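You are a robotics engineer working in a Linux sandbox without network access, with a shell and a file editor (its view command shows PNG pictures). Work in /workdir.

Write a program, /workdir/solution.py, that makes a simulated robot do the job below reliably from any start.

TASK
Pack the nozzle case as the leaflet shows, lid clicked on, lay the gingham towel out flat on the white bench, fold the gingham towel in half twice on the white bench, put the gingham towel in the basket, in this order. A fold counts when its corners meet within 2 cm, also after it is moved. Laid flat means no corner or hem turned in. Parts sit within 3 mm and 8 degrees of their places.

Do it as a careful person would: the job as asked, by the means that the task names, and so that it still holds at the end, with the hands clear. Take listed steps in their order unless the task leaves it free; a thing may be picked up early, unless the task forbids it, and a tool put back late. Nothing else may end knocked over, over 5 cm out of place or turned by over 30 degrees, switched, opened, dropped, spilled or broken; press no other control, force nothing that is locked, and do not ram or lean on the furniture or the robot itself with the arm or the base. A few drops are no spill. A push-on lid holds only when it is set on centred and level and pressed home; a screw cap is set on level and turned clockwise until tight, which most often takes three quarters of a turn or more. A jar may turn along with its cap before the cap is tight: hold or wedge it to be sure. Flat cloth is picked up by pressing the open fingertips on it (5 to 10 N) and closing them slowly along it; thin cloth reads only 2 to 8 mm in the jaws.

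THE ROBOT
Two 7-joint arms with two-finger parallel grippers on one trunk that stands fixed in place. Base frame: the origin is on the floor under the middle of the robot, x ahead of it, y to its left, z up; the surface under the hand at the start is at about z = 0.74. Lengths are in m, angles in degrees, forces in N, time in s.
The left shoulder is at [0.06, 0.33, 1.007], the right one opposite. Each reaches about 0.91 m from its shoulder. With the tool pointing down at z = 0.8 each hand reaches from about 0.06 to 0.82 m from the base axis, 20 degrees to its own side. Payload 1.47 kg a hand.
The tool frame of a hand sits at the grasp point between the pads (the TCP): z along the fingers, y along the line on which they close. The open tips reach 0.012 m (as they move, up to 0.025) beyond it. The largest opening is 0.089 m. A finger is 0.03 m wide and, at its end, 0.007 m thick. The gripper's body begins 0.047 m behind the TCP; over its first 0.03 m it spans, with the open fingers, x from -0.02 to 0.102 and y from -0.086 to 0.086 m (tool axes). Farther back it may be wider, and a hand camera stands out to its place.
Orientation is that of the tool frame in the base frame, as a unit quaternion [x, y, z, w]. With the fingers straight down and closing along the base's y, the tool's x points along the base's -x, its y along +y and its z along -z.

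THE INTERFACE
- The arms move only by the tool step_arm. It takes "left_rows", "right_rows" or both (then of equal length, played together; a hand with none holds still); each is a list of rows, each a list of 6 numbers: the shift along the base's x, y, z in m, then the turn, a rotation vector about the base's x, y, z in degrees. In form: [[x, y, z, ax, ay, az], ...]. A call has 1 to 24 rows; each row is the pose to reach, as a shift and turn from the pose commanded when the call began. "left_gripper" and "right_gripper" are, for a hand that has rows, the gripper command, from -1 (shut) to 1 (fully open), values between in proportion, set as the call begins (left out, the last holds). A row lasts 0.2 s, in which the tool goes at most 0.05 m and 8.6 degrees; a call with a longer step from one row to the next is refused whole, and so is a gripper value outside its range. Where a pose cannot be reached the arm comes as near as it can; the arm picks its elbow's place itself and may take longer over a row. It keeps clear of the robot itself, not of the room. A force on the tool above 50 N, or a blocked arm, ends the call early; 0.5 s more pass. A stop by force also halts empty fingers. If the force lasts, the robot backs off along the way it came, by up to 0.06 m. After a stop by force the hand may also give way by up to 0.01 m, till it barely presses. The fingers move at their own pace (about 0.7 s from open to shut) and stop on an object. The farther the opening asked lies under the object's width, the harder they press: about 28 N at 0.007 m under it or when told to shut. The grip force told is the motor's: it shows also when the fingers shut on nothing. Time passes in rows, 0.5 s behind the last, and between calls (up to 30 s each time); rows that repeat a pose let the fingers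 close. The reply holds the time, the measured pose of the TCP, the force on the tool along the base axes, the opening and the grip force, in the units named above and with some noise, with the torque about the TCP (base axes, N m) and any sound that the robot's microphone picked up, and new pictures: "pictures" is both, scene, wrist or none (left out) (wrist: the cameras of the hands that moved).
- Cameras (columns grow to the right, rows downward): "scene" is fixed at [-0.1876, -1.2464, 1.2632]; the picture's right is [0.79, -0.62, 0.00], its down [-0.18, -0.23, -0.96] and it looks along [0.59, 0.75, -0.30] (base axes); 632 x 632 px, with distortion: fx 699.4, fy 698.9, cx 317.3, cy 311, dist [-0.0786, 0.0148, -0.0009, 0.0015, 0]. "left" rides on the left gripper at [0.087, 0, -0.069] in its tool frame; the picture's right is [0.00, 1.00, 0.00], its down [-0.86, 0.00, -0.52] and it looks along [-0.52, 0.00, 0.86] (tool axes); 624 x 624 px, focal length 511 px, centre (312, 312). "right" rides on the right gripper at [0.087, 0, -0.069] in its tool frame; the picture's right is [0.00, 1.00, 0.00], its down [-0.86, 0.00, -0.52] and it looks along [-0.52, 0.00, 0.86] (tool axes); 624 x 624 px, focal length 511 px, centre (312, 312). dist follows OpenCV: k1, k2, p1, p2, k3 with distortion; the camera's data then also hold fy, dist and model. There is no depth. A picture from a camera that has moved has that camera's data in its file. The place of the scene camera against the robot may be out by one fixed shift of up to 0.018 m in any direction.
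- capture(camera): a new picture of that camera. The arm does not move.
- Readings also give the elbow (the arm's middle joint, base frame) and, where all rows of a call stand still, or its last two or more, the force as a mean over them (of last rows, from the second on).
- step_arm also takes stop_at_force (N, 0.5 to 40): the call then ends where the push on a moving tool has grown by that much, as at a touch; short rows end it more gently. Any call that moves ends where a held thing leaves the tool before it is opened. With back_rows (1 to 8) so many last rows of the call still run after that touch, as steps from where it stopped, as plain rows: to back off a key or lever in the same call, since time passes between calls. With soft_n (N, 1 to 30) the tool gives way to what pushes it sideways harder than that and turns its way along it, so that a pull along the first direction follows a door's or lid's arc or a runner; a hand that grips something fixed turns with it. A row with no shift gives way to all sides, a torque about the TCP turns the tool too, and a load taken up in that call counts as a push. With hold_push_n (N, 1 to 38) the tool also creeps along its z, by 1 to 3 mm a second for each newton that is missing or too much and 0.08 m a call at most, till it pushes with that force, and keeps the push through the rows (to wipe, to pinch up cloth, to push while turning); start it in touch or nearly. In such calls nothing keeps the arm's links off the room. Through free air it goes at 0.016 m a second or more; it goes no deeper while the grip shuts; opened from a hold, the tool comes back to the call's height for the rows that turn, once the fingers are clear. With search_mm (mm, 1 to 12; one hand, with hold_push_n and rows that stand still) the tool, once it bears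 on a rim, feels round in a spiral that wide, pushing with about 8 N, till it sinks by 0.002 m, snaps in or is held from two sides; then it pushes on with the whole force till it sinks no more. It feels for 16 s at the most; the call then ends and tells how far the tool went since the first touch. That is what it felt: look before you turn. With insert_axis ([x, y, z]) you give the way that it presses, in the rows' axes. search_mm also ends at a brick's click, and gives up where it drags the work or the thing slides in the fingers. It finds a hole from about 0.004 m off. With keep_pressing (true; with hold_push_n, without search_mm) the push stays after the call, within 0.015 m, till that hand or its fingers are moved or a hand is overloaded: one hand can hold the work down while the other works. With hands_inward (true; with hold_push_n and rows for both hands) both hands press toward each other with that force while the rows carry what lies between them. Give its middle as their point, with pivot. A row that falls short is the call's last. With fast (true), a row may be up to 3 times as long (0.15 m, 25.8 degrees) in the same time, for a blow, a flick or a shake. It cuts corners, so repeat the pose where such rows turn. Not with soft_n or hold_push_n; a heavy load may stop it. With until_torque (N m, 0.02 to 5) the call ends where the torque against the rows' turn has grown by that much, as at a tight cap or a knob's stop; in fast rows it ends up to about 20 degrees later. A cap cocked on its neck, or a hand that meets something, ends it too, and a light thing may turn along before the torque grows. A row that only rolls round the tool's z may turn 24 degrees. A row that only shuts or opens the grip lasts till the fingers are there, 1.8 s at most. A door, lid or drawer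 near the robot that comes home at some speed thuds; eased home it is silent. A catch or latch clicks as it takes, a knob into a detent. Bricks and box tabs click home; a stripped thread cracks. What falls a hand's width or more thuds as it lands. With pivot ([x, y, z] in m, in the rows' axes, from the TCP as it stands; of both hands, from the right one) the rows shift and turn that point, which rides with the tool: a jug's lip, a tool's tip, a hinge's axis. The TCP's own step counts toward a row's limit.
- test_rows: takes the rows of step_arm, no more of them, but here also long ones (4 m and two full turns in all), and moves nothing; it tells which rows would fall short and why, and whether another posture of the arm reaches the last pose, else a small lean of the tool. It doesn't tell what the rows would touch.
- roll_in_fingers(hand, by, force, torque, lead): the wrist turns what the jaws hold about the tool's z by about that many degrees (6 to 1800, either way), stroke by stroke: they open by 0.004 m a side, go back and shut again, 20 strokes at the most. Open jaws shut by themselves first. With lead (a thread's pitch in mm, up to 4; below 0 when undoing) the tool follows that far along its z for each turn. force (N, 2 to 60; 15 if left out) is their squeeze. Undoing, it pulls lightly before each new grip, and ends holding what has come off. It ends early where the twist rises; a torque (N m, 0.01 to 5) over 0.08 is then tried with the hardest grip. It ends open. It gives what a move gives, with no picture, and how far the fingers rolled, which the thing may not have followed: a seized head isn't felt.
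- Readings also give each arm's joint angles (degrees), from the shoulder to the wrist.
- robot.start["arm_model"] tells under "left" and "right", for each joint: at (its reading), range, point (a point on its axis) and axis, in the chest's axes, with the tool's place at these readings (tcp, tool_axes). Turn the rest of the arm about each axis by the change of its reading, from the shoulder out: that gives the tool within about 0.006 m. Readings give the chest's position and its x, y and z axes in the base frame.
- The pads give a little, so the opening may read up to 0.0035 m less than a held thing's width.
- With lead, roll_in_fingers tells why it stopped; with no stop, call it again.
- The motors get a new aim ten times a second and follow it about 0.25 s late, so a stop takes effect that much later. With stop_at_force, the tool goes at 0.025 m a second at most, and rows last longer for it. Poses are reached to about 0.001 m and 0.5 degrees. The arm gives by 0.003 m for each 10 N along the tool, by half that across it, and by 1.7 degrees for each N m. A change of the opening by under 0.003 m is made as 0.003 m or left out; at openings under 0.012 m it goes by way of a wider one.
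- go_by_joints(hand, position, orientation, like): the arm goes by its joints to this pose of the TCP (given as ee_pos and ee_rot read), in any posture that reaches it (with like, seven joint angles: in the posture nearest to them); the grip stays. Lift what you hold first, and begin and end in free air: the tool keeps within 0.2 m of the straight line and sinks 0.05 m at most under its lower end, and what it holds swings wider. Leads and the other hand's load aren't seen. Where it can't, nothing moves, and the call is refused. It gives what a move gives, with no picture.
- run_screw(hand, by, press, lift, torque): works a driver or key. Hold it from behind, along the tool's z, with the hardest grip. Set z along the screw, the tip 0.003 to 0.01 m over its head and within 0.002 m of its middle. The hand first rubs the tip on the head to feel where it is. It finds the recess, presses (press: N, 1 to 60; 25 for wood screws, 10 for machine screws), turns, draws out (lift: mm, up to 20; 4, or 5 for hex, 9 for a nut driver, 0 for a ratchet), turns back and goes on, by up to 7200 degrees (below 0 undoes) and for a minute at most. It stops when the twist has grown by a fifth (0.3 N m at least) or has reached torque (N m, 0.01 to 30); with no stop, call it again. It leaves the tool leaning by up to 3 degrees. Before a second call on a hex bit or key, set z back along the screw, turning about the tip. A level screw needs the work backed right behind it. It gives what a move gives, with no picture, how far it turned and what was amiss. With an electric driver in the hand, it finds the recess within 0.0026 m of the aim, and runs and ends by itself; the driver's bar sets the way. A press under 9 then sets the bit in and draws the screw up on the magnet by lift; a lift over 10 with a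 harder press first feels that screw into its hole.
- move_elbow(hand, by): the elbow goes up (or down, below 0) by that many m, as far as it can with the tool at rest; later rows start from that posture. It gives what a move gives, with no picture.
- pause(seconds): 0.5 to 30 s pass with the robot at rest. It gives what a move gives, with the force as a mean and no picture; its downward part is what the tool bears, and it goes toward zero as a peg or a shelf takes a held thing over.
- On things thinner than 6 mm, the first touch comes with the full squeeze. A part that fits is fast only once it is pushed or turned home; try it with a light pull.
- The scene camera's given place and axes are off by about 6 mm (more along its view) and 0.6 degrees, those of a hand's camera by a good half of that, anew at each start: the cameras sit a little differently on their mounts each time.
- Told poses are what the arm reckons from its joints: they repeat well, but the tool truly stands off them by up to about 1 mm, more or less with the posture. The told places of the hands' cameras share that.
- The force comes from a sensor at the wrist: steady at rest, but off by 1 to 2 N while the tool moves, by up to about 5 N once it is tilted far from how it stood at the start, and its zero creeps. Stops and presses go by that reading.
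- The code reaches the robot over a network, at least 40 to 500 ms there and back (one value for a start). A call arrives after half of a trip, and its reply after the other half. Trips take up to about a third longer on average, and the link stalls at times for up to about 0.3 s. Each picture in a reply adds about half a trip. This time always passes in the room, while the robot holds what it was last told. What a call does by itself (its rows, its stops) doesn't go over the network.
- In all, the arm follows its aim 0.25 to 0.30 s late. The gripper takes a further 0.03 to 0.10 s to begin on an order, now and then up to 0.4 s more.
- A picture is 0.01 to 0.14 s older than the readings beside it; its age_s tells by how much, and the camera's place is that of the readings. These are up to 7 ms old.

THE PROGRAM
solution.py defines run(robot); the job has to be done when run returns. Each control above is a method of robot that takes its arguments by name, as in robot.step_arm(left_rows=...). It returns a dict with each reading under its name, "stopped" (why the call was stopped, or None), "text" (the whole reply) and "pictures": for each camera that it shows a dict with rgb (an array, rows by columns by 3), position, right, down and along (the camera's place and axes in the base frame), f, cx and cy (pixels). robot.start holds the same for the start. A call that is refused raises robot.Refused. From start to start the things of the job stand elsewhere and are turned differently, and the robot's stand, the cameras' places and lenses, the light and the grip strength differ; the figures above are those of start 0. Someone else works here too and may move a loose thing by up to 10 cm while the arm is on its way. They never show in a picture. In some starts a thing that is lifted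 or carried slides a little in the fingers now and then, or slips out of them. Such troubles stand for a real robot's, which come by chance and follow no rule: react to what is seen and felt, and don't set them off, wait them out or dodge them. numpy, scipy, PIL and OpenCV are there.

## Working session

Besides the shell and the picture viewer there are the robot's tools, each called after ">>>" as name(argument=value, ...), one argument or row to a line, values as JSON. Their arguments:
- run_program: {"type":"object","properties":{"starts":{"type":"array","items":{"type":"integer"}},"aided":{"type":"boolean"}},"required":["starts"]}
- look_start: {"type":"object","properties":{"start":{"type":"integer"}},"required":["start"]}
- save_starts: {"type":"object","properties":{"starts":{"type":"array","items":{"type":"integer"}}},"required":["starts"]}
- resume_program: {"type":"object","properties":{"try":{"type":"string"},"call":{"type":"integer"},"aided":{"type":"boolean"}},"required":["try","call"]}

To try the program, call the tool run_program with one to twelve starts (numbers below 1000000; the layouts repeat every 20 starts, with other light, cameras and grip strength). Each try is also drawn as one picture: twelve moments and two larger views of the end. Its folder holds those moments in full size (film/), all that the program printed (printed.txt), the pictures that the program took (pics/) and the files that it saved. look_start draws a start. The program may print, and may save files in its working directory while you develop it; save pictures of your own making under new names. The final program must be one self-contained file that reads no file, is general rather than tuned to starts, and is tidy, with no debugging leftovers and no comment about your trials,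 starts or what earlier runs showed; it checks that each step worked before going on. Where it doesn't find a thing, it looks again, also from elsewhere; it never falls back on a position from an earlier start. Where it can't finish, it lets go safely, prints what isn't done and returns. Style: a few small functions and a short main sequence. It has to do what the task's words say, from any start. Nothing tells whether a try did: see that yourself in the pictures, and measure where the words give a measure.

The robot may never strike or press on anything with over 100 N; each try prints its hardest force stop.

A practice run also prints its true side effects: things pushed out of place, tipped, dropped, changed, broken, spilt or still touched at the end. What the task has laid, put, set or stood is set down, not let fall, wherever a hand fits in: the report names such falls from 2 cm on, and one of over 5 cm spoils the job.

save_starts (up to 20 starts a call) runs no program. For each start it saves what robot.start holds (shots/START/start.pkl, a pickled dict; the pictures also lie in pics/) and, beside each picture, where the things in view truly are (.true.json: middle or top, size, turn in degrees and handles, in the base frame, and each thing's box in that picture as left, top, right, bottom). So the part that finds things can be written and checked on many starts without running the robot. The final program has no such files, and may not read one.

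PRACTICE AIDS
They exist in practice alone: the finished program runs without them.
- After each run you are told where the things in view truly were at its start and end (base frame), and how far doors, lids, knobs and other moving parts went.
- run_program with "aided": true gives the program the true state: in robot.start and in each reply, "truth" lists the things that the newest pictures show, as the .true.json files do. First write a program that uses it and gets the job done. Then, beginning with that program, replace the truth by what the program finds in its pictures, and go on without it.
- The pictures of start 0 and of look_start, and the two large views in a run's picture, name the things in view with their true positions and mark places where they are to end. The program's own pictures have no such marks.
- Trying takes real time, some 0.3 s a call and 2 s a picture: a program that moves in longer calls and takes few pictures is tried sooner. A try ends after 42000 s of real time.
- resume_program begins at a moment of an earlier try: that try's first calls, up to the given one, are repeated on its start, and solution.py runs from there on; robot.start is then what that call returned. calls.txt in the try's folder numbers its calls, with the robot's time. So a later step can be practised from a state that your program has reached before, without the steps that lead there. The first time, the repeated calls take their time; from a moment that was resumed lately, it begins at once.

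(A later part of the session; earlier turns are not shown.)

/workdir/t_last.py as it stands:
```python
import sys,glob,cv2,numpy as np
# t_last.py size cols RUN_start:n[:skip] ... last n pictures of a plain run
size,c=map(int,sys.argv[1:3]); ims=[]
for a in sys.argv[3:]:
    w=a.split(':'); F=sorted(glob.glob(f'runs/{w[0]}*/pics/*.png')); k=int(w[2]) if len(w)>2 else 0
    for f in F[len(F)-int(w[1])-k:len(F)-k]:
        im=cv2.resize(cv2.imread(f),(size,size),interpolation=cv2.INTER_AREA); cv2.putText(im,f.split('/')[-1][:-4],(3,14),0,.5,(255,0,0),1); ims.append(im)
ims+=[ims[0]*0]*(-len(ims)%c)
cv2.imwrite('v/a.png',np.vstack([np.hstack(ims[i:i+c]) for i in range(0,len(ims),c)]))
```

>>> run_program(
  starts=[3020,3021,3022,3023,3024,3025,3026,3027,3028,3029,3030,3031],
  aided=false,
)

```text
start 3020: the program ran to its end; ended at 632 s after 360 calls; force stops 0; side effects: none; picture: runs/143_start3020/film.png
truly, at the start (base frame, m): nozzle case middle [0.501, -0.333, 0.76], turned -76.0 degrees; large piping nozzle middle [0.403, -0.291, 0.764], turned -76.0 degrees; large piping nozzle middle [0.35, -0.348, 0.764], turned -76.0 degrees; large piping nozzle middle [0.424, -0.374, 0.764], turned -76.0 degrees; large piping nozzle middle [0.371, -0.431, 0.764], turned -76.0 degrees; small piping nozzle middle [0.34, -0.306, 0.759], turned -76.0 degrees; small piping nozzle middle [0.413, -0.332, 0.759], turned -76.0 degrees; small piping nozzle middle [0.361, -0.39, 0.759], turned -76.0 degrees; small piping nozzle middle [0.434, -0.416, 0.759], turned -76.0 degrees; nozzle case lid middle [0.584, -0.312, 0.769], turned -76.0 degrees; gingham towel middle [0.454, 0.023, 0.762], its own corners [[0.441, 0.047, 0.741], [0.523, -0.1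, 0.745], [0.374, -0.082, 0.741], [0.417, 0.193, 0.761]], 21% lying open; white bench top [0.596, 0.045, 0.74], turned -90.0 degrees; nozzle leaflet middle [0.783, 0.086, 0.873], turned -85.0 degrees; draining tray middle [0.462, -0.342, 0.744], turned -76.0 degrees
truly, at the end (base frame, m): nozzle case middle [0.51, -0.328, 0.76], turned -77.0 degrees; large piping nozzle middle [0.508, -0.271, 0.776], turned -73.0 degrees; large piping nozzle middle [0.517, -0.306, 0.776], turned -73.0 degrees; large piping nozzle middle [0.526, -0.342, 0.776], turned -75.0 degrees; large piping nozzle middle [0.534, -0.379, 0.776], turned -76.0 degrees; small piping nozzle middle [0.483, -0.277, 0.771], turned -76.0 degrees; small piping nozzle middle [0.509, -0.385, 0.771], turned -76.0 degrees; small piping nozzle middle [0.492, -0.314, 0.771], turned -76.0 degrees; small piping nozzle middle [0.5, -0.348, 0.771], turned -76.0 degrees; nozzle case lid middle [0.51, -0.328, 0.776], turned -77.0 degrees; gingham towel middle [0.424, 0.477, 0.749], its own corners [[0.531, 0.393, 0.751], [0.531, 0.4, 0.752], [0.532, 0.397, 0.746], [0.533, 0.394, 0.75]], 26% lying open; white bench top [0.596, 0.045, 0.74], turned -90.0 degrees; basket top [0.435, 0.471, 0.745], turned -93.0 degrees; draining tray middle [0.466, -0.342, 0.744], turned -76.0 degrees; basket middle [0.435, 0.471, 0.762], turned -93.0 degrees; nozzle leaflet middle [0.783, 0.086, 0.873], turned -85.0 degrees
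The case is packed and shut, and the towel lies folded in the basket.

start 3021: the program ran to its end; ended at 240 s after 176 calls; force stops 1, the hardest at 50 N; side effects: none; picture: runs/143_start3021/film.png
truly, at the start (base frame, m): nozzle case middle [0.554, -0.339, 0.76], turned -91.0 degrees; large piping nozzle middle [0.471, -0.272, 0.764], turned -91.0 degrees; large piping nozzle middle [0.405, -0.314, 0.764], turned -91.0 degrees; large piping nozzle middle [0.469, -0.358, 0.764], turned -91.0 degrees; large piping nozzle middle [0.402, -0.4, 0.764], turned -91.0 degrees; small piping nozzle middle [0.406, -0.271, 0.759], turned -91.0 degrees; small piping nozzle middle [0.47, -0.315, 0.759], turned -91.0 degrees; small piping nozzle middle [0.404, -0.357, 0.759], turned -91.0 degrees; small piping nozzle middle [0.467, -0.401, 0.759], turned -91.0 degrees; nozzle case lid middle [0.639, -0.341, 0.769], turned -91.0 degrees; gingham towel middle [0.504, 0.023, 0.762], its own corners [[0.491, 0.047, 0.741], [0.573, -0.1, 0.745], [0.424, -0.082, 0.741], [0.467, 0.193, 0.761]], 21% lying open; white bench top [0.646, 0.045, 0.74], turned -90.0 degrees; basket top [0.504, 0.457, 0.745], turned -90.0 degrees; draining tray middle [0.514, -0.338, 0.744], turned -91.0 degrees; nozzle leaflet middle [0.842, 0.038, 0.873], turned -80.0 degrees
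truly, at the end (base frame, m): nozzle case middle [0.562, -0.336, 0.76], turned -91.0 degrees; large piping nozzle middle [0.574, -0.317, 0.776], turned -87.0 degrees; large piping nozzle middle [0.573, -0.354, 0.776], turned -89.0 degrees; large piping nozzle middle [0.575, -0.28, 0.776], turned -89.0 degrees; large piping nozzle middle [0.573, -0.392, 0.776], turned -92.0 degrees; small piping nozzle middle [0.549, -0.28, 0.771], turned -91.0 degrees; small piping nozzle middle [0.547, -0.354, 0.771], turned -92.0 degrees; small piping nozzle middle [0.547, -0.392, 0.771], turned -92.0 degrees; small piping nozzle middle [0.548, -0.318, 0.771], turned -91.0 degrees; nozzle case lid middle [0.562, -0.336, 0.776], turned -91.0 degrees; gingham towel middle [0.504, 0.023, 0.762], its own corners [[0.491, 0.047, 0.741], [0.573, -0.1, 0.745], [0.424, -0.082, 0.741], [0.467, 0.193, 0.761]], 21% lying open; white bench top [0.646, 0.045, 0.74], turned -90.0 degrees; basket top [0.504, 0.457, 0.745], turned -90.0 degrees; draining tray middle [0.518, -0.338, 0.744], turned -91.0 degrees; nozzle leaflet middle [0.842, 0.038, 0.873], turned -80.0 degrees
Stopped: cannot see the nozzle case. Not done: click the lid on, lay the towel flat, fold it twice, put it in the basket.

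start 3022: the program ran to its end; ended at 676 s after 411 calls; force stops 0; side effects: none; picture: runs/143_start3022/film.png
truly, at the start (base frame, m): nozzle case middle [0.554, -0.355, 0.76], turned -86.0 degrees; large piping nozzle middle [0.465, -0.297, 0.764], turned -86.0 degrees; large piping nozzle middle [0.403, -0.344, 0.764], turned -86.0 degrees; large piping nozzle middle [0.471, -0.382, 0.764], turned -86.0 degrees; large piping nozzle middle [0.409, -0.43, 0.764], turned -86.0 degrees; small piping nozzle middle [0.4, -0.301, 0.759], turned -86.0 degrees; small piping nozzle middle [0.468, -0.34, 0.759], turned -86.0 degrees; small piping nozzle middle [0.406, -0.387, 0.759], turned -86.0 degrees; small piping nozzle middle [0.474, -0.425, 0.759], turned -86.0 degrees; nozzle case lid middle [0.639, -0.349, 0.769], turned -86.0 degrees; gingham towel middle [0.504, 0.023, 0.762], its own corners [[0.491, 0.047, 0.741], [0.573, -0.1, 0.745], [0.424, -0.082, 0.741], [0.467, 0.193, 0.761]], 21% lying open; white bench top [0.646, 0.045, 0.74], turned -90.0 degrees; basket top [0.489, 0.397, 0.745], turned -79.0 degrees; draining tray middle [0.515, -0.358, 0.744], turned -86.0 degrees; nozzle leaflet middle [0.851, 0.082, 0.873], turned -89.0 degrees; basket middle [0.489, 0.397, 0.762], turned -79.0 degrees
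truly, at the end (base frame, m): nozzle case middle [0.566, -0.352, 0.76], turned -87.0 degrees; large piping nozzle middle [0.574, -0.296, 0.776], turned -85.0 degrees; large piping nozzle middle [0.576, -0.333, 0.776], turned -84.0 degrees; large piping nozzle middle [0.578, -0.369, 0.776], turned -84.0 degrees; large piping nozzle middle [0.58, -0.407, 0.776], turned -87.0 degrees; small piping nozzle middle [0.549, -0.298, 0.771], turned -86.0 degrees; small piping nozzle middle [0.55, -0.335, 0.771], turned -86.0 degrees; small piping nozzle middle [0.554, -0.408, 0.771], turned -86.0 degrees; small piping nozzle middle [0.552, -0.371, 0.771], turned -86.0 degrees; nozzle case lid middle [0.566, -0.352, 0.776], turned -87.0 degrees; gingham towel middle [0.471, 0.401, 0.75], its own corners [[0.59, 0.342, 0.753], [0.593, 0.351, 0.754], [0.588, 0.343, 0.749], [0.591, 0.343, 0.751]], 25% lying open; white bench top [0.646, 0.045, 0.74], turned -90.0 degrees; basket top [0.489, 0.397, 0.745], turned -79.0 degrees; draining tray middle [0.519, -0.358, 0.744], turned -86.0 degrees; basket middle [0.489, 0.397, 0.762], turned -79.0 degrees
The case is packed and shut, and the towel lies folded in the basket.

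start 3023: the program ran to its end; ended at 780 s after 469 calls; force stops 0; side effects: none; picture: runs/143_start3023/film.png
truly, at the start (base frame, m): nozzle case middle [0.501, -0.38, 0.76], turned -90.0 degrees; large piping nozzle middle [0.416, -0.316, 0.764], turned -90.0 degrees; large piping nozzle middle [0.351, -0.359, 0.764], turned -90.0 degrees; large piping nozzle middle [0.416, -0.402, 0.764], turned -90.0 degrees; large piping nozzle middle [0.351, -0.445, 0.764], turned -90.0 degrees; small piping nozzle middle [0.351, -0.316, 0.759], turned -90.0 degrees; small piping nozzle middle [0.416, -0.359, 0.759], turned -90.0 degrees; small piping nozzle middle [0.351, -0.402, 0.759], turned -90.0 degrees; small piping nozzle middle [0.416, -0.445, 0.759], turned -90.0 degrees; nozzle case lid middle [0.586, -0.38, 0.769], turned -90.0 degrees; gingham towel middle [0.454, -0.027, 0.762], its own corners [[0.441, -0.003, 0.741], [0.523, -0.15, 0.745], [0.374, -0.132, 0.741], [0.417, 0.143, 0.761]], 21% lying open; white bench top [0.596, -0.005, 0.74], turned -90.0 degrees; basket top [0.452, 0.423, 0.745], turned -82.0 degrees; draining tray middle [0.461, -0.38, 0.744], turned -90.0 degrees; nozzle leaflet middle [0.792, 0.028, 0.873], turned -95.0 degrees; basket middle [0.452, 0.423, 0.762], turned -82.0 degrees
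truly, at the end (base frame, m): nozzle case middle [0.509, -0.378, 0.76], turned -91.0 degrees; large piping nozzle middle [0.521, -0.322, 0.776], turned -90.0 degrees; large piping nozzle middle [0.521, -0.359, 0.776], turned -85.0 degrees; large piping nozzle middle [0.521, -0.433, 0.776], turned -90.0 degrees; large piping nozzle middle [0.521, -0.396, 0.776], turned -86.0 degrees; small piping nozzle middle [0.495, -0.323, 0.771], turned -90.0 degrees; small piping nozzle middle [0.495, -0.397, 0.771], turned -90.0 degrees; small piping nozzle middle [0.495, -0.36, 0.771], turned -90.0 degrees; small piping nozzle middle [0.494, -0.433, 0.771], turned -89.0 degrees; nozzle case lid middle [0.509, -0.378, 0.776], turned -91.0 degrees; gingham towel middle [0.439, 0.431, 0.75], its own corners [[0.561, 0.376, 0.758], [0.558, 0.397, 0.753], [0.563, 0.375, 0.746], [0.563, 0.376, 0.756]], 26% lying open; white bench top [0.596, -0.005, 0.74], turned -90.0 degrees; basket top [0.452, 0.423, 0.745], turned -82.0 degrees; draining tray middle [0.464, -0.38, 0.744], turned -90.0 degrees; basket middle [0.452, 0.423, 0.762], turned -82.0 degrees; nozzle leaflet middle [0.792, 0.028, 0.873], turned -95.0 degrees
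The case is packed and shut, and the towel lies folded in the basket.

start 3024: the program ran to its end; ended at 789 s after 411 calls; force stops 0; side effects: none; picture: runs/143_start3024/film.png
truly, at the start (base frame, m): nozzle case middle [0.503, -0.43, 0.76], turned -88.0 degrees; large piping nozzle middle [0.416, -0.369, 0.764], turned -88.0 degrees; large piping nozzle middle [0.353, -0.414, 0.764], turned -88.0 degrees; large piping nozzle middle [0.419, -0.455, 0.764], turned -88.0 degrees; large piping nozzle middle [0.356, -0.5, 0.764], turned -88.0 degrees; small piping nozzle middle [0.351, -0.371, 0.759], turned -88.0 degrees; small piping nozzle middle [0.418, -0.412, 0.759], turned -88.0 degrees; small piping nozzle middle [0.354, -0.457, 0.759], turned -88.0 degrees; small piping nozzle middle [0.421, -0.498, 0.759], turned -88.0 degrees; nozzle case lid middle [0.588, -0.427, 0.769], turned -88.0 degrees; gingham towel middle [0.454, -0.077, 0.762], its own corners [[0.441, -0.053, 0.741], [0.523, -0.2, 0.745], [0.374, -0.182, 0.741], [0.417, 0.093, 0.761]], 21% lying open; white bench top [0.596, -0.055, 0.74], turned -90.0 degrees; basket top [0.484, 0.351, 0.745], turned -87.0 degrees; draining tray middle [0.463, -0.432, 0.744], turned -88.0 degrees; nozzle leaflet middle [0.756, -0.03, 0.873], turned -81.0 degrees
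truly, at the end (base frame, m): nozzle case middle [0.512, -0.428, 0.76], turned -89.0 degrees; large piping nozzle middle [0.522, -0.371, 0.776], turned -87.0 degrees; large piping nozzle middle [0.523, -0.408, 0.776], turned -91.0 degrees; large piping nozzle middle [0.524, -0.445, 0.776], turned -87.0 degrees; large piping nozzle middle [0.524, -0.483, 0.776], turned -88.0 degrees; small piping nozzle middle [0.496, -0.373, 0.771], turned -88.0 degrees; small piping nozzle middle [0.498, -0.446, 0.771], turned -88.0 degrees; small piping nozzle middle [0.498, -0.41, 0.771], turned -88.0 degrees; small piping nozzle middle [0.499, -0.484, 0.771], turned -88.0 degrees; nozzle case lid middle [0.512, -0.428, 0.776], turned -89.0 degrees; gingham towel middle [0.469, 0.353, 0.749], its own corners [[0.585, 0.283, 0.751], [0.585, 0.289, 0.752], [0.586, 0.286, 0.746], [0.586, 0.283, 0.75]], 26% lying open; white bench top [0.596, -0.055, 0.74], turned -90.0 degrees; basket top [0.484, 0.351, 0.745], turned -87.0 degrees; nozzle leaflet middle [0.756, -0.03, 0.873], turned -81.0 degrees; draining tray middle [0.468, -0.432, 0.744], turned -88.0 degrees; basket middle [0.484, 0.351, 0.762], turned -87.0 degrees
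The case is packed and shut, and the towel lies folded in the basket.

start 3025: the program ran to its end; ended at 804 s after 513 calls; force stops 0; side effects: none; picture: runs/143_start3025/film.png
truly, at the start (base frame, m): nozzle case middle [0.551, -0.38, 0.76], turned -90.0 degrees; large piping nozzle middle [0.466, -0.316, 0.764], turned -90.0 degrees; large piping nozzle middle [0.401, -0.359, 0.764], turned -90.0 degrees; large piping nozzle middle [0.466, -0.402, 0.764], turned -90.0 degrees; large piping nozzle middle [0.401, -0.445, 0.764], turned -90.0 degrees; small piping nozzle middle [0.401, -0.316, 0.759], turned -90.0 degrees; small piping nozzle middle [0.466, -0.359, 0.759], turned -90.0 degrees; small piping nozzle middle [0.401, -0.402, 0.759], turned -90.0 degrees; small piping nozzle middle [0.466, -0.445, 0.759], turned -90.0 degrees; nozzle case lid middle [0.636, -0.38, 0.769], turned -90.0 degrees; gingham towel middle [0.504, -0.027, 0.762], its own corners [[0.491, -0.003, 0.741], [0.573, -0.15, 0.745], [0.424, -0.132, 0.741], [0.467, 0.143, 0.761]], 21% lying open; white bench top [0.646, -0.005, 0.74], turned -90.0 degrees; draining tray middle [0.511, -0.38, 0.744], turned -90.0 degrees; nozzle leaflet middle [0.816, -0.026, 0.873], turned -82.0 degrees; basket middle [0.498, 0.419, 0.762], turned -88.0 degrees
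truly, at the end (base frame, m): nozzle case middle [0.557, -0.379, 0.76], turned -90.0 degrees; large piping nozzle middle [0.568, -0.323, 0.776], turned -88.0 degrees; large piping nozzle middle [0.568, -0.36, 0.776], turned -89.0 degrees; large piping nozzle middle [0.568, -0.397, 0.776], turned -87.0 degrees; large piping nozzle middle [0.568, -0.435, 0.776], turned -90.0 degrees; small piping nozzle middle [0.543, -0.324, 0.771], turned -90.0 degrees; small piping nozzle middle [0.542, -0.361, 0.771], turned -90.0 degrees; small piping nozzle middle [0.543, -0.398, 0.771], turned -89.0 degrees; small piping nozzle middle [0.542, -0.434, 0.771], turned -90.0 degrees; nozzle case lid middle [0.557, -0.379, 0.776], turned -90.0 degrees; gingham towel middle [0.487, 0.411, 0.749], its own corners [[0.597, 0.34, 0.761], [0.604, 0.362, 0.755], [0.6, 0.332, 0.749], [0.603, 0.34, 0.759]], 26% lying open; white bench top [0.646, -0.005, 0.74], turned -90.0 degrees; basket top [0.498, 0.419, 0.745], turned -88.0 degrees; draining tray middle [0.514, -0.38, 0.744], turned -90.0 degrees; basket middle [0.498, 0.419, 0.762], turned -88.0 degrees; nozzle leaflet middle [0.816, -0.026, 0.873], turned -82.0 degrees
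The case is packed and shut, and the towel lies folded in the basket.

start 3026: the program ran to its end; ended at 653 s after 405 calls; force stops 0; side effects: none; picture: runs/143_start3026/film.png
truly, at the start (base frame, m): nozzle case middle [0.503, -0.208, 0.76], turned -94.0 degrees; large piping nozzle middle [0.423, -0.138, 0.764], turned -94.0 degrees; large piping nozzle middle [0.355, -0.177, 0.764], turned -94.0 degrees; large piping nozzle middle [0.417, -0.224, 0.764], turned -94.0 degrees; large piping nozzle middle [0.35, -0.263, 0.764], turned -94.0 degrees; small piping nozzle middle [0.358, -0.134, 0.759], turned -94.0 degrees; small piping nozzle middle [0.42, -0.181, 0.759], turned -94.0 degrees; small piping nozzle middle [0.352, -0.22, 0.759], turned -94.0 degrees; small piping nozzle middle [0.415, -0.267, 0.759], turned -94.0 degrees; nozzle case lid middle [0.588, -0.213, 0.769], turned -94.0 degrees; gingham towel middle [0.454, 0.123, 0.762], its own corners [[0.441, 0.147, 0.741], [0.523, 0.0, 0.745], [0.374, 0.018, 0.741], [0.417, 0.293, 0.761]], 21% lying open; white bench top [0.596, 0.145, 0.74], turned -90.0 degrees; draining tray middle [0.464, -0.205, 0.744], turned -94.0 degrees; nozzle leaflet middle [0.773, 0.165, 0.873], turned -100.0 degrees
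truly, at the end (base frame, m): nozzle case middle [0.513, -0.205, 0.76], turned -93.0 degrees; large piping nozzle middle [0.526, -0.149, 0.776], turned -94.0 degrees; large piping nozzle middle [0.525, -0.186, 0.776], turned -90.0 degrees; large piping nozzle middle [0.524, -0.223, 0.776], turned -89.0 degrees; large piping nozzle middle [0.521, -0.261, 0.776], turned -92.0 degrees; small piping nozzle middle [0.501, -0.148, 0.771], turned -93.0 degrees; small piping nozzle middle [0.499, -0.186, 0.771], turned -94.0 degrees; small piping nozzle middle [0.496, -0.259, 0.771], turned -118.0 degrees; small piping nozzle middle [0.498, -0.223, 0.771], turned -92.0 degrees; nozzle case lid middle [0.513, -0.205, 0.776], turned -93.0 degrees; gingham towel middle [0.465, 0.565, 0.749], its own corners [[0.575, 0.489, 0.754], [0.57, 0.491, 0.755], [0.578, 0.49, 0.75], [0.579, 0.487, 0.753]], 26% lying open; white bench top [0.596, 0.145, 0.74], turned -90.0 degrees; basket top [0.476, 0.564, 0.745], turned -90.0 degrees; draining tray middle [0.468, -0.204, 0.744], turned -94.0 degrees; basket middle [0.476, 0.564, 0.762], turned -90.0 degrees; nozzle leaflet middle [0.773, 0.165, 0.873], turned -100.0 degrees
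The case is packed and shut, and the towel lies folded in the basket.

start 3027: the program ran to its end; ended at 883 s after 530 calls; force stops 0; side effects: none; picture: runs/143_start3027/film.png
truly, at the start (base frame, m): nozzle case middle [0.501, -0.234, 0.76], turned -92.0 degrees; large piping nozzle middle [0.418, -0.167, 0.764], turned -92.0 degrees; large piping nozzle middle [0.352, -0.208, 0.764], turned -92.0 degrees; large piping nozzle middle [0.415, -0.253, 0.764], turned -92.0 degrees; large piping nozzle middle [0.349, -0.294, 0.764], turned -92.0 degrees; small piping nozzle middle [0.353, -0.165, 0.759], turned -92.0 degrees; small piping nozzle middle [0.417, -0.21, 0.759], turned -92.0 degrees; small piping nozzle middle [0.35, -0.251, 0.759], turned -92.0 degrees; small piping nozzle middle [0.414, -0.296, 0.759], turned -92.0 degrees; nozzle case lid middle [0.586, -0.237, 0.769], turned -92.0 degrees; gingham towel middle [0.454, 0.123, 0.762], its own corners [[0.441, 0.147, 0.741], [0.523, 0.0, 0.745], [0.374, 0.018, 0.741], [0.417, 0.293, 0.761]], 21% lying open; white bench top [0.596, 0.145, 0.74], turned -90.0 degrees; basket top [0.471, 0.506, 0.745], turned -98.0 degrees; draining tray middle [0.461, -0.233, 0.744], turned -92.0 degrees; nozzle leaflet middle [0.778, 0.161, 0.873], turned -90.0 degrees; basket middle [0.471, 0.506, 0.762], turned -98.0 degrees
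truly, at the end (base frame, m): nozzle case middle [0.508, -0.234, 0.76], turned -91.0 degrees; large piping nozzle middle [0.52, -0.179, 0.776], turned -84.0 degrees; large piping nozzle middle [0.521, -0.215, 0.776], turned -92.0 degrees; large piping nozzle middle [0.52, -0.252, 0.776], turned -88.0 degrees; large piping nozzle middle [0.519, -0.289, 0.776], turned -91.0 degrees; small piping nozzle middle [0.494, -0.178, 0.771], turned -91.0 degrees; small piping nozzle middle [0.493, -0.251, 0.771], turned -91.0 degrees; small piping nozzle middle [0.494, -0.216, 0.771], turned -92.0 degrees; small piping nozzle middle [0.493, -0.289, 0.771], turned -91.0 degrees; nozzle case lid middle [0.508, -0.234, 0.776], turned -91.0 degrees; gingham towel middle [0.465, 0.507, 0.749], its own corners [[0.562, 0.415, 0.756], [0.56, 0.421, 0.762], [0.565, 0.416, 0.746], [0.565, 0.416, 0.755]], 26% lying open; white bench top [0.596, 0.145, 0.74], turned -90.0 degrees; basket top [0.471, 0.506, 0.745], turned -98.0 degrees; draining tray middle [0.461, -0.233, 0.744], turned -91.0 degrees; basket middle [0.471, 0.506, 0.762], turned -98.0 degrees; nozzle leaflet middle [0.778, 0.161, 0.873], turned -90.0 degrees
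The case is packed and shut, and the towel lies folded in the basket.

start 3028: the program ran to its end; ended at 272 s after 181 calls; force stops 1, the hardest at 50 N; side effects: none; picture: runs/143_start3028/film.png
truly, at the start (base frame, m): nozzle case middle [0.501, -0.28, 0.76], turned -90.0 degrees; large piping nozzle middle [0.416, -0.216, 0.764], turned -90.0 degrees; large piping nozzle middle [0.351, -0.259, 0.764], turned -90.0 degrees; large piping nozzle middle [0.416, -0.302, 0.764], turned -90.0 degrees; large piping nozzle middle [0.351, -0.345, 0.764], turned -90.0 degrees; small piping nozzle middle [0.351, -0.216, 0.759], turned -90.0 degrees; small piping nozzle middle [0.416, -0.259, 0.759], turned -90.0 degrees; small piping nozzle middle [0.351, -0.302, 0.759], turned -90.0 degrees; small piping nozzle middle [0.416, -0.345, 0.759], turned -90.0 degrees; nozzle case lid middle [0.586, -0.28, 0.769], turned -90.0 degrees; gingham towel middle [0.454, 0.073, 0.762], its own corners [[0.441, 0.097, 0.741], [0.523, -0.05, 0.745], [0.374, -0.032, 0.741], [0.417, 0.243, 0.761]], 21% lying open; white bench top [0.596, 0.095, 0.74], turned -90.0 degrees; basket top [0.427, 0.479, 0.745], turned -92.0 degrees; draining tray middle [0.461, -0.28, 0.744], turned -90.0 degrees
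truly, at the end (base frame, m): nozzle case middle [0.508, -0.274, 0.76], turned -89.0 degrees; large piping nozzle middle [0.518, -0.218, 0.776], turned -85.0 degrees; large piping nozzle middle [0.519, -0.255, 0.776], turned -99.0 degrees; large piping nozzle middle [0.52, -0.329, 0.776], turned -90.0 degrees; large piping nozzle middle [0.519, -0.292, 0.776], turned -90.0 degrees; small piping nozzle middle [0.492, -0.218, 0.771], turned -89.0 degrees; small piping nozzle middle [0.494, -0.256, 0.771], turned -90.0 degrees; small piping nozzle middle [0.494, -0.292, 0.771], turned -89.0 degrees; small piping nozzle middle [0.494, -0.329, 0.771], turned -90.0 degrees; nozzle case lid middle [0.508, -0.274, 0.776], turned -89.0 degrees; gingham towel middle [0.454, 0.073, 0.762], its own corners [[0.441, 0.097, 0.741], [0.523, -0.05, 0.745], [0.374, -0.032, 0.741], [0.417, 0.243, 0.761]], 21% lying open; white bench top [0.596, 0.095, 0.74], turned -90.0 degrees; basket top [0.427, 0.479, 0.745], turned -92.0 degrees; draining tray middle [0.465, -0.279, 0.744], turned -90.0 degrees; nozzle leaflet middle [0.785, 0.098, 0.873], turned -98.0 degrees
Stopped: cannot see the nozzle case. Not done: click the lid on, lay the towel flat, fold it twice, put it in the basket.

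start 3029: the program ran to its end; ended at 748 s after 411 calls; force stops 0; side effects: none; picture: runs/143_start3029/film.png
truly, at the start (base frame, m): nozzle case middle [0.552, -0.367, 0.76], turned -88.0 degrees; large piping nozzle middle [0.465, -0.306, 0.764], turned -88.0 degrees; large piping nozzle middle [0.402, -0.352, 0.764], turned -88.0 degrees; large piping nozzle middle [0.468, -0.392, 0.764], turned -88.0 degrees; large piping nozzle middle [0.405, -0.438, 0.764], turned -88.0 degrees; small piping nozzle middle [0.4, -0.309, 0.759], turned -88.0 degrees; small piping nozzle middle [0.466, -0.349, 0.759], turned -88.0 degrees; small piping nozzle middle [0.403, -0.395, 0.759], turned -88.0 degrees; small piping nozzle middle [0.47, -0.435, 0.759], turned -88.0 degrees; nozzle case lid middle [0.637, -0.364, 0.769], turned -88.0 degrees; gingham towel middle [0.504, -0.027, 0.762], its own corners [[0.491, -0.002, 0.741], [0.573, -0.15, 0.745], [0.424, -0.132, 0.741], [0.467, 0.143, 0.761]], 21% lying open; white bench top [0.646, -0.005, 0.74], turned -90.0 degrees; basket top [0.512, 0.389, 0.745], turned -90.0 degrees; draining tray middle [0.512, -0.369, 0.744], turned -88.0 degrees
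truly, at the end (base frame, m): nozzle case middle [0.56, -0.368, 0.76], turned -88.0 degrees; large piping nozzle middle [0.569, -0.311, 0.776], turned -88.0 degrees; large piping nozzle middle [0.571, -0.348, 0.776], turned -82.0 degrees; large piping nozzle middle [0.572, -0.385, 0.776], turned -86.0 degrees; large piping nozzle middle [0.574, -0.423, 0.776], turned -87.0 degrees; small piping nozzle middle [0.543, -0.314, 0.771], turned -87.0 degrees; small piping nozzle middle [0.548, -0.424, 0.771], turned -88.0 degrees; small piping nozzle middle [0.547, -0.387, 0.771], turned -88.0 degrees; small piping nozzle middle [0.544, -0.35, 0.771], turned -89.0 degrees; nozzle case lid middle [0.56, -0.368, 0.776], turned -88.0 degrees; gingham towel middle [0.499, 0.395, 0.749], its own corners [[0.605, 0.312, 0.756], [0.607, 0.319, 0.756], [0.608, 0.316, 0.749], [0.608, 0.313, 0.756]], 26% lying open; white bench top [0.646, -0.005, 0.74], turned -90.0 degrees; basket top [0.512, 0.389, 0.745], turned -90.0 degrees; draining tray middle [0.516, -0.369, 0.744], turned -88.0 degrees; basket middle [0.512, 0.389, 0.762], turned -90.0 degrees; nozzle leaflet middle [0.817, 0.025, 0.873], turned -92.0 degrees
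The case is packed and shut, and the towel lies folded in the basket.

start 3030: the program ran to its end; ended at 744 s after 416 calls; force stops 0; side effects: none; picture: runs/143_start3030/film.png
truly, at the start (base frame, m): nozzle case middle [0.554, -0.278, 0.76], turned -92.0 degrees; large piping nozzle middle [0.472, -0.21, 0.764], turned -92.0 degrees; large piping nozzle middle [0.405, -0.25, 0.764], turned -92.0 degrees; large piping nozzle middle [0.468, -0.296, 0.764], turned -92.0 degrees; large piping nozzle middle [0.401, -0.336, 0.764], turned -92.0 degrees; small piping nozzle middle [0.407, -0.207, 0.759], turned -92.0 degrees; small piping nozzle middle [0.47, -0.253, 0.759], turned -92.0 degrees; small piping nozzle middle [0.403, -0.293, 0.759], turned -92.0 degrees; small piping nozzle middle [0.466, -0.339, 0.759], turned -92.0 degrees; nozzle case lid middle [0.639, -0.281, 0.769], turned -92.0 degrees; gingham towel middle [0.504, 0.073, 0.762], its own corners [[0.491, 0.097, 0.741], [0.573, -0.05, 0.745], [0.424, -0.032, 0.741], [0.467, 0.243, 0.761]], 21% lying open; white bench top [0.646, 0.095, 0.74], turned -90.0 degrees; basket top [0.479, 0.448, 0.745], turned -85.0 degrees; draining tray middle [0.514, -0.276, 0.744], turned -92.0 degrees
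truly, at the end (base frame, m): nozzle case middle [0.562, -0.28, 0.76], turned -92.0 degrees; large piping nozzle middle [0.576, -0.225, 0.776], turned -92.0 degrees; large piping nozzle middle [0.574, -0.262, 0.776], turned -90.0 degrees; large piping nozzle middle [0.573, -0.299, 0.776], turned -91.0 degrees; large piping nozzle middle [0.571, -0.337, 0.776], turned -92.0 degrees; small piping nozzle middle [0.55, -0.225, 0.771], turned -93.0 degrees; small piping nozzle middle [0.548, -0.262, 0.771], turned -92.0 degrees; small piping nozzle middle [0.546, -0.335, 0.771], turned -92.0 degrees; small piping nozzle middle [0.547, -0.299, 0.771], turned -93.0 degrees; nozzle case lid middle [0.562, -0.28, 0.776], turned -92.0 degrees; gingham towel middle [0.471, 0.458, 0.749], its own corners [[0.585, 0.386, 0.752], [0.586, 0.392, 0.753], [0.584, 0.392, 0.746], [0.583, 0.383, 0.751]], 25% lying open; white bench top [0.646, 0.095, 0.74], turned -90.0 degrees; basket top [0.479, 0.448, 0.745], turned -85.0 degrees; draining tray middle [0.517, -0.276, 0.744], turned -92.0 degrees; nozzle leaflet middle [0.805, 0.079, 0.873], turned -83.0 degrees; basket middle [0.479, 0.448, 0.762], turned -85.0 degrees
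The case is packed and shut, and the towel lies folded in the basket.

start 3031: the program ran to its end; ended at 722 s after 472 calls; force stops 0; side effects: none; picture: runs/143_start3031/film.png
truly, at the start (base frame, m): nozzle case middle [0.501, -0.28, 0.76], turned -90.0 degrees; large piping nozzle middle [0.416, -0.215, 0.764], turned -90.0 degrees; large piping nozzle middle [0.351, -0.258, 0.764], turned -90.0 degrees; large piping nozzle middle [0.416, -0.301, 0.764], turned -90.0 degrees; large piping nozzle middle [0.351, -0.344, 0.764], turned -90.0 degrees; small piping nozzle middle [0.416, -0.258, 0.759], turned -90.0 degrees; small piping nozzle middle [0.351, -0.301, 0.759], turned -90.0 degrees; small piping nozzle middle [0.416, -0.344, 0.759], turned -90.0 degrees; nozzle case lid middle [0.586, -0.28, 0.769], turned -90.0 degrees; gingham towel middle [0.454, 0.073, 0.762], its own corners [[0.441, 0.098, 0.741], [0.523, -0.05, 0.745], [0.374, -0.032, 0.741], [0.417, 0.243, 0.761]], 21% lying open; white bench top [0.596, 0.095, 0.74], turned -90.0 degrees; basket top [0.441, 0.455, 0.745], turned -99.0 degrees; draining tray middle [0.461, -0.28, 0.744], turned -90.0 degrees; nozzle leaflet middle [0.78, 0.11, 0.873], turned -105.0 degrees
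truly, at the end (base frame, m): nozzle case middle [0.517, -0.283, 0.76], turned -91.0 degrees; large piping nozzle middle [0.529, -0.227, 0.776], turned -90.0 degrees; large piping nozzle middle [0.528, -0.263, 0.776], turned -87.0 degrees; large piping nozzle middle [0.528, -0.3, 0.776], turned -86.0 degrees; large piping nozzle middle [0.528, -0.338, 0.776], turned -91.0 degrees; small piping nozzle middle [0.503, -0.227, 0.771], turned -90.0 degrees; small piping nozzle middle [0.502, -0.338, 0.771], turned -90.0 degrees; small piping nozzle middle [0.503, -0.264, 0.771], turned -91.0 degrees; small piping nozzle middle [0.503, -0.301, 0.771], turned -91.0 degrees; nozzle case lid middle [0.517, -0.283, 0.776], turned -91.0 degrees; gingham towel middle [0.437, 0.463, 0.749], its own corners [[0.519, 0.361, 0.759], [0.521, 0.366, 0.759], [0.525, 0.362, 0.746], [0.523, 0.358, 0.753]], 26% lying open; basket top [0.441, 0.455, 0.745], turned -99.0 degrees; draining tray middle [0.474, -0.283, 0.744], turned -90.0 degrees; basket middle [0.441, 0.455, 0.762], turned -99.0 degrees; nozzle leaflet middle [0.78, 0.11, 0.873], turned -105.0 degrees
The case is packed and shut, and the towel lies folded in the basket.
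```

```bash
cd /workdir; for s in 3021 3028 3020; do echo == $s; ls runs/143_start$s/pics | grep png | tr '\n' ' ' | sed 's/.png//g' | cut -c1-700; echo; awk '$1>=128 && $1<=168{printf "%s:%s ",$1,$2}' runs/143_start$s/calls.txt; echo; done; cat runs/143_start3021/printed.txt; grep -h "hold_push_n" runs/*/log.txt | grep "STOP" | cut -c1-260 | head; grep -c . runs/143_start3021/calls.txt
```

```text
== 3021
000_left 000_right 000_scene 004_right 007_right 010_right 017_right 026_right 028_right 036_right 044_right 047_right 054_right 063_right 065_right 073_right 081_right 084_right 091_right 099_right 102_right 109_right 118_right 120_right 127_right 135_right 138_right 144_right 153_right 155_right 157_right 160_right 166_right 185_right 187_right 189_right 191_right 193_right 198_right 200_right 202_right 205_right 207_right 

128:171.6 129:173.8 130:174.6 131:178.2 132:179.0 133:180.2 134:182.3 135:184.9 136:186.0 137:187.1 138:187.9 139:189.5 140:191.7 141:193.2 142:194.2 143:195.2 144:196.2 145:197.1 146:198.5 147:200.1 148:201.6 149:203.0 150:204.3 151:205.6 152:206.7 153:210.2 154:211.0 155:212.3 156:213.1 157:215.1 158:215.9 159:218.0 160:218.9 161:220.6 162:222.2 163:223.3 164:224.3 165:225.7 166:226.5 167:227.8 168:228.6 
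== 3028
000_left 000_right 000_scene 004_right 008_right 010_right 018_right 027_right 029_right 033_right 035_right 043_right 052_right 054_right 062_right 070_right 073_right 080_right 089_right 091_right 099_right 107_right 109_right 117_right 125_right 127_right 134_right 142_right 144_right 151_right 159_right 161_right 164_right 166_right 173_right 191_right 193_right 196_right 198_right 200_right 204_right 207_right 209_right 211_right 213_right 

128:190.2 129:191.8 130:192.8 131:193.8 132:195.1 133:196.0 134:197.5 135:198.4 136:202.3 137:203.3 138:204.7 139:206.9 140:208.8 141:210.1 142:212.0 143:213.0 144:214.8 145:217.0 146:218.5 147:219.8 148:221.3 149:222.5 150:224.3 151:225.9 152:227.6 153:229.2 154:230.7 155:231.9 156:233.4 157:234.6 158:238.2 159:239.2 160:240.8 161:241.8 162:244.5 163:246.3 164:247.8 165:248.8 166:250.7 167:251.7 168:253.0 
== 3020
000_left 000_right 000_scene 004_right 008_right 010_right 018_right 026_right 029_right 036_right 045_right 048_right 055_right 063_right 066_right 073_right 082_right 085_right 092_right 101_right 103_right 111_right 119_right 121_right 128_right 137_right 139_right 146_right 154_right 156_right 158_right 161_right 167_right 192_left 195_left 198_left 201_left 201_right 224_left 236_left 239_left 239_right 260_left 280_left 292_left 296_left 306_left 312_left 312_right 328_left 333_right 343_left 353_left 353_right 355_left 355_right 371_left 375_left 379_left 385_right 410_left 

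128:188.1 129:189.5 130:190.4 131:193.8 132:194.7 133:196.1 134:198.2 135:200.1 136:201.2 137:202.6 138:203.5 139:205.3 140:207.5 141:209.1 142:210.2 143:211.6 144:212.7 145:213.7 146:215.2 147:217.0 148:218.6 149:220.1 150:221.6 151:223.4 152:224.5 153:226.2 154:228.1 155:229.8 156:231.5 157:233.2 158:234.4 159:236.2 160:237.3 161:238.6 162:239.8 163:240.8 164:242.0 165:242.9 166:245.3 167:248.2 168:250.0 
Stopped: cannot see the nozzle case. Not done: click the lid on, lay the towel flat, fold it twice, put it in the basket.
    153.9 r[0.3187, -0.1575, 0.7659]y270 F[0.0, 0.0, 1.1] o0.0 e[0.12, -0.36, 1.3]  {'hold_push_n': 3} STOP stopped in row 7 (left hand): the force on the tool passed its limit at 50 N (the readings are from after the 
    35.0 l[0.4128, 0.2849, 0.7654]y180 F[0.2, -0.1, 0.3] o27.5 e[0.13, 0.31, 1.3] r[0.3826, 0.0329, 0.7678]y180 F[-0.4, -0.2, 1.5] o25.6 e[0.15, -0.2, 1.26] w0.028 {'hold_push_n': 6} STOP stopped in row 1 (left hand): the held thing left the tool; the commande
    197.6 r[0.4589, -0.3878, 0.8253]y86 F[-0.9, 0.1, 1.3] o0.0 e[0.12, -0.34, 1.3]  {'hold_push_n': 36} STOP stopped in row 3 (right hand): the force on the tool passed its limit at 50 N (the readings are from after the heard: snap
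    32.6 l[0.4628, 0.1857, 0.7653]y180 F[0.5, -0.4, 0.3] o27.6 e[0.17, 0.28, 1.28] r[0.433, -0.0689, 0.7672]y180 F[-0.1, 0.0, 1.6] o27.6 e[0.22, -0.33, 1.26] w0.028 {'hold_push_n': 6} STOP stopped in row 1 (left hand): the held thing left the tool; the command
    112.5 r[0.3355, -0.0321, 0.7662]y271 F[-0.6, 2.3, 0.7] o0.0 e[0.17, -0.29, 1.28]  {'hold_push_n': 3, 'stop_at_force': 6} STOP stopped in row 8 (right hand): the force on the tool changed by as much as was asked; the commanded pose now l
    199.2 r[0.302, -0.0162, 0.7662]y270 F[-0.6, 0.7, 1.1] o0.0 e[0.14, -0.26, 1.29]  {'hold_push_n': 3, 'stop_at_force': 6} STOP stopped in row 4 (right hand): the force on the tool changed by as much as was asked; the commanded pose now l
    222.6 r[0.5725, 0.0102, 0.7669]y271 F[-0.2, 4.9, 0.3] o0.0 e[0.28, -0.24, 1.19]  {'hold_push_n': 3, 'stop_at_force': 11} STOP stopped in row 13 (right hand): the force on the tool changed by as much as was asked; the commanded pose now 
    37.6 l[0.4619, 0.1341, 0.7649]y180 F[0.0, -0.1, 0.3] o28.1 e[0.17, 0.25, 1.27] r[0.4329, -0.1176, 0.7677]y180 F[0.0, -0.2, 1.5] o27.1 e[0.2, -0.33, 1.27] w0.028 {'hold_push_n': 6} STOP stopped in row 1 (left hand): the held thing left the tool; the command
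    404.0 r[0.4028, -0.1994, 0.7661]y270 F[-0.6, 0.2, 1.3] o0.0 e[0.14, -0.31, 1.29]  {'hold_push_n': 3, 'stop_at_force': 11} STOP stopped in row 12 (right hand): the force on the tool changed by as much as was asked; the commanded pose now 
176
```

View /workdir/runs/143_start3021/film.png

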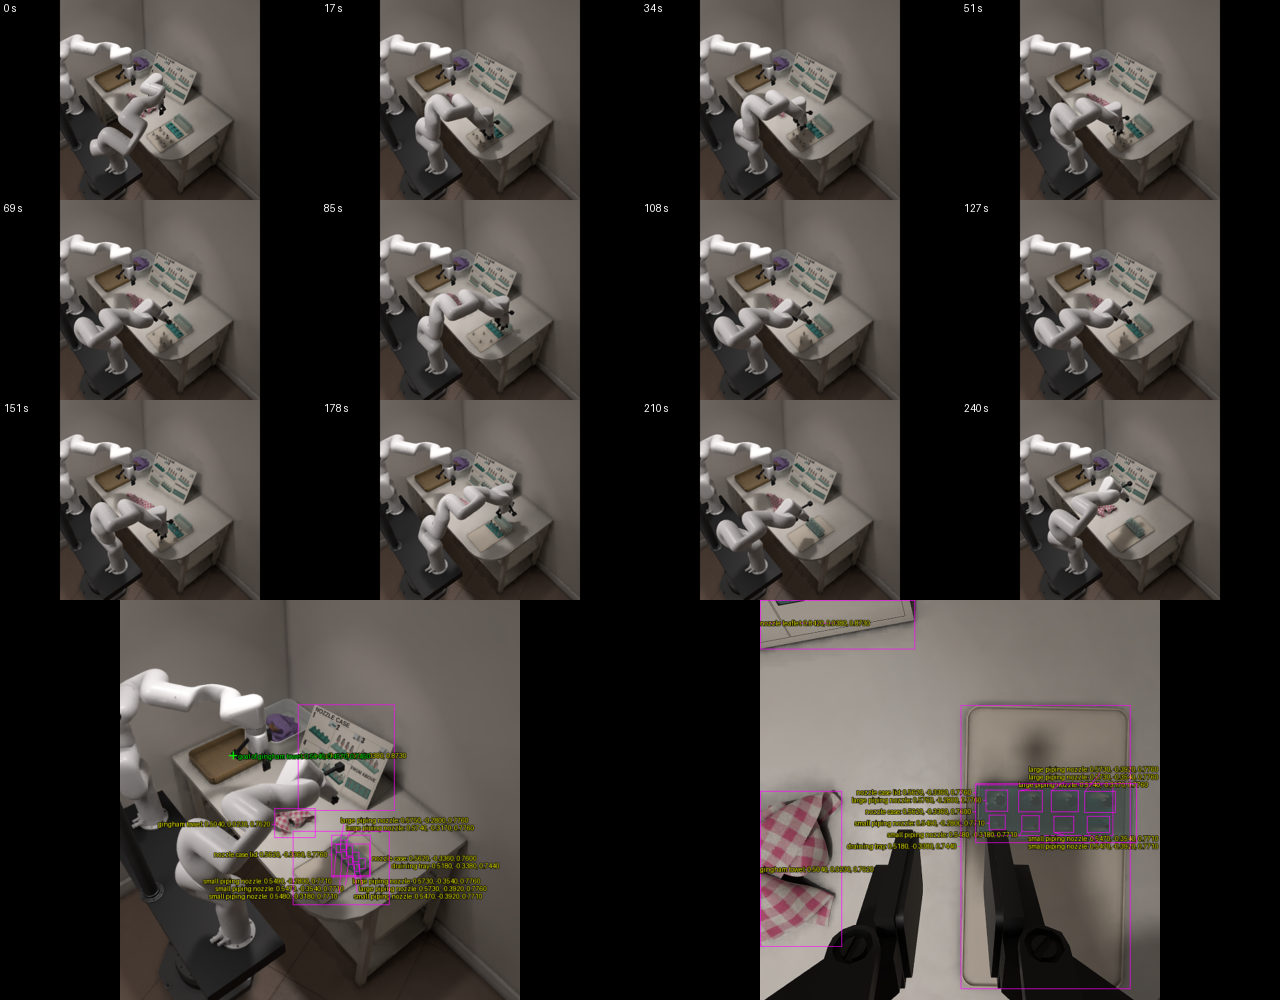

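```bash
cd /workdir && for s in 3023 3025; do ls runs/143_start$s/pics | grep png | tail -16 | tr '\n' ' '; echo; done; python3 t_last.py 300 6 143_start3023:12 143_start3025:12
```

```text
364_right.png 380_left.png 391_right.png 402_left.png 411_left.png 411_right.png 413_left.png 413_right.png 432_left.png 440_left.png 446_left.png 457_right.png 475_left.png 484_left.png 496_right.png 523_left.png 
421_right.png 432_left.png 440_left.png 449_left.png 471_left.png 482_right.png 492_left.png 501_left.png 501_right.png 504_left.png 504_right.png 518_left.png 525_left.png 530_left.png 541_right.png 568_left.png 
```

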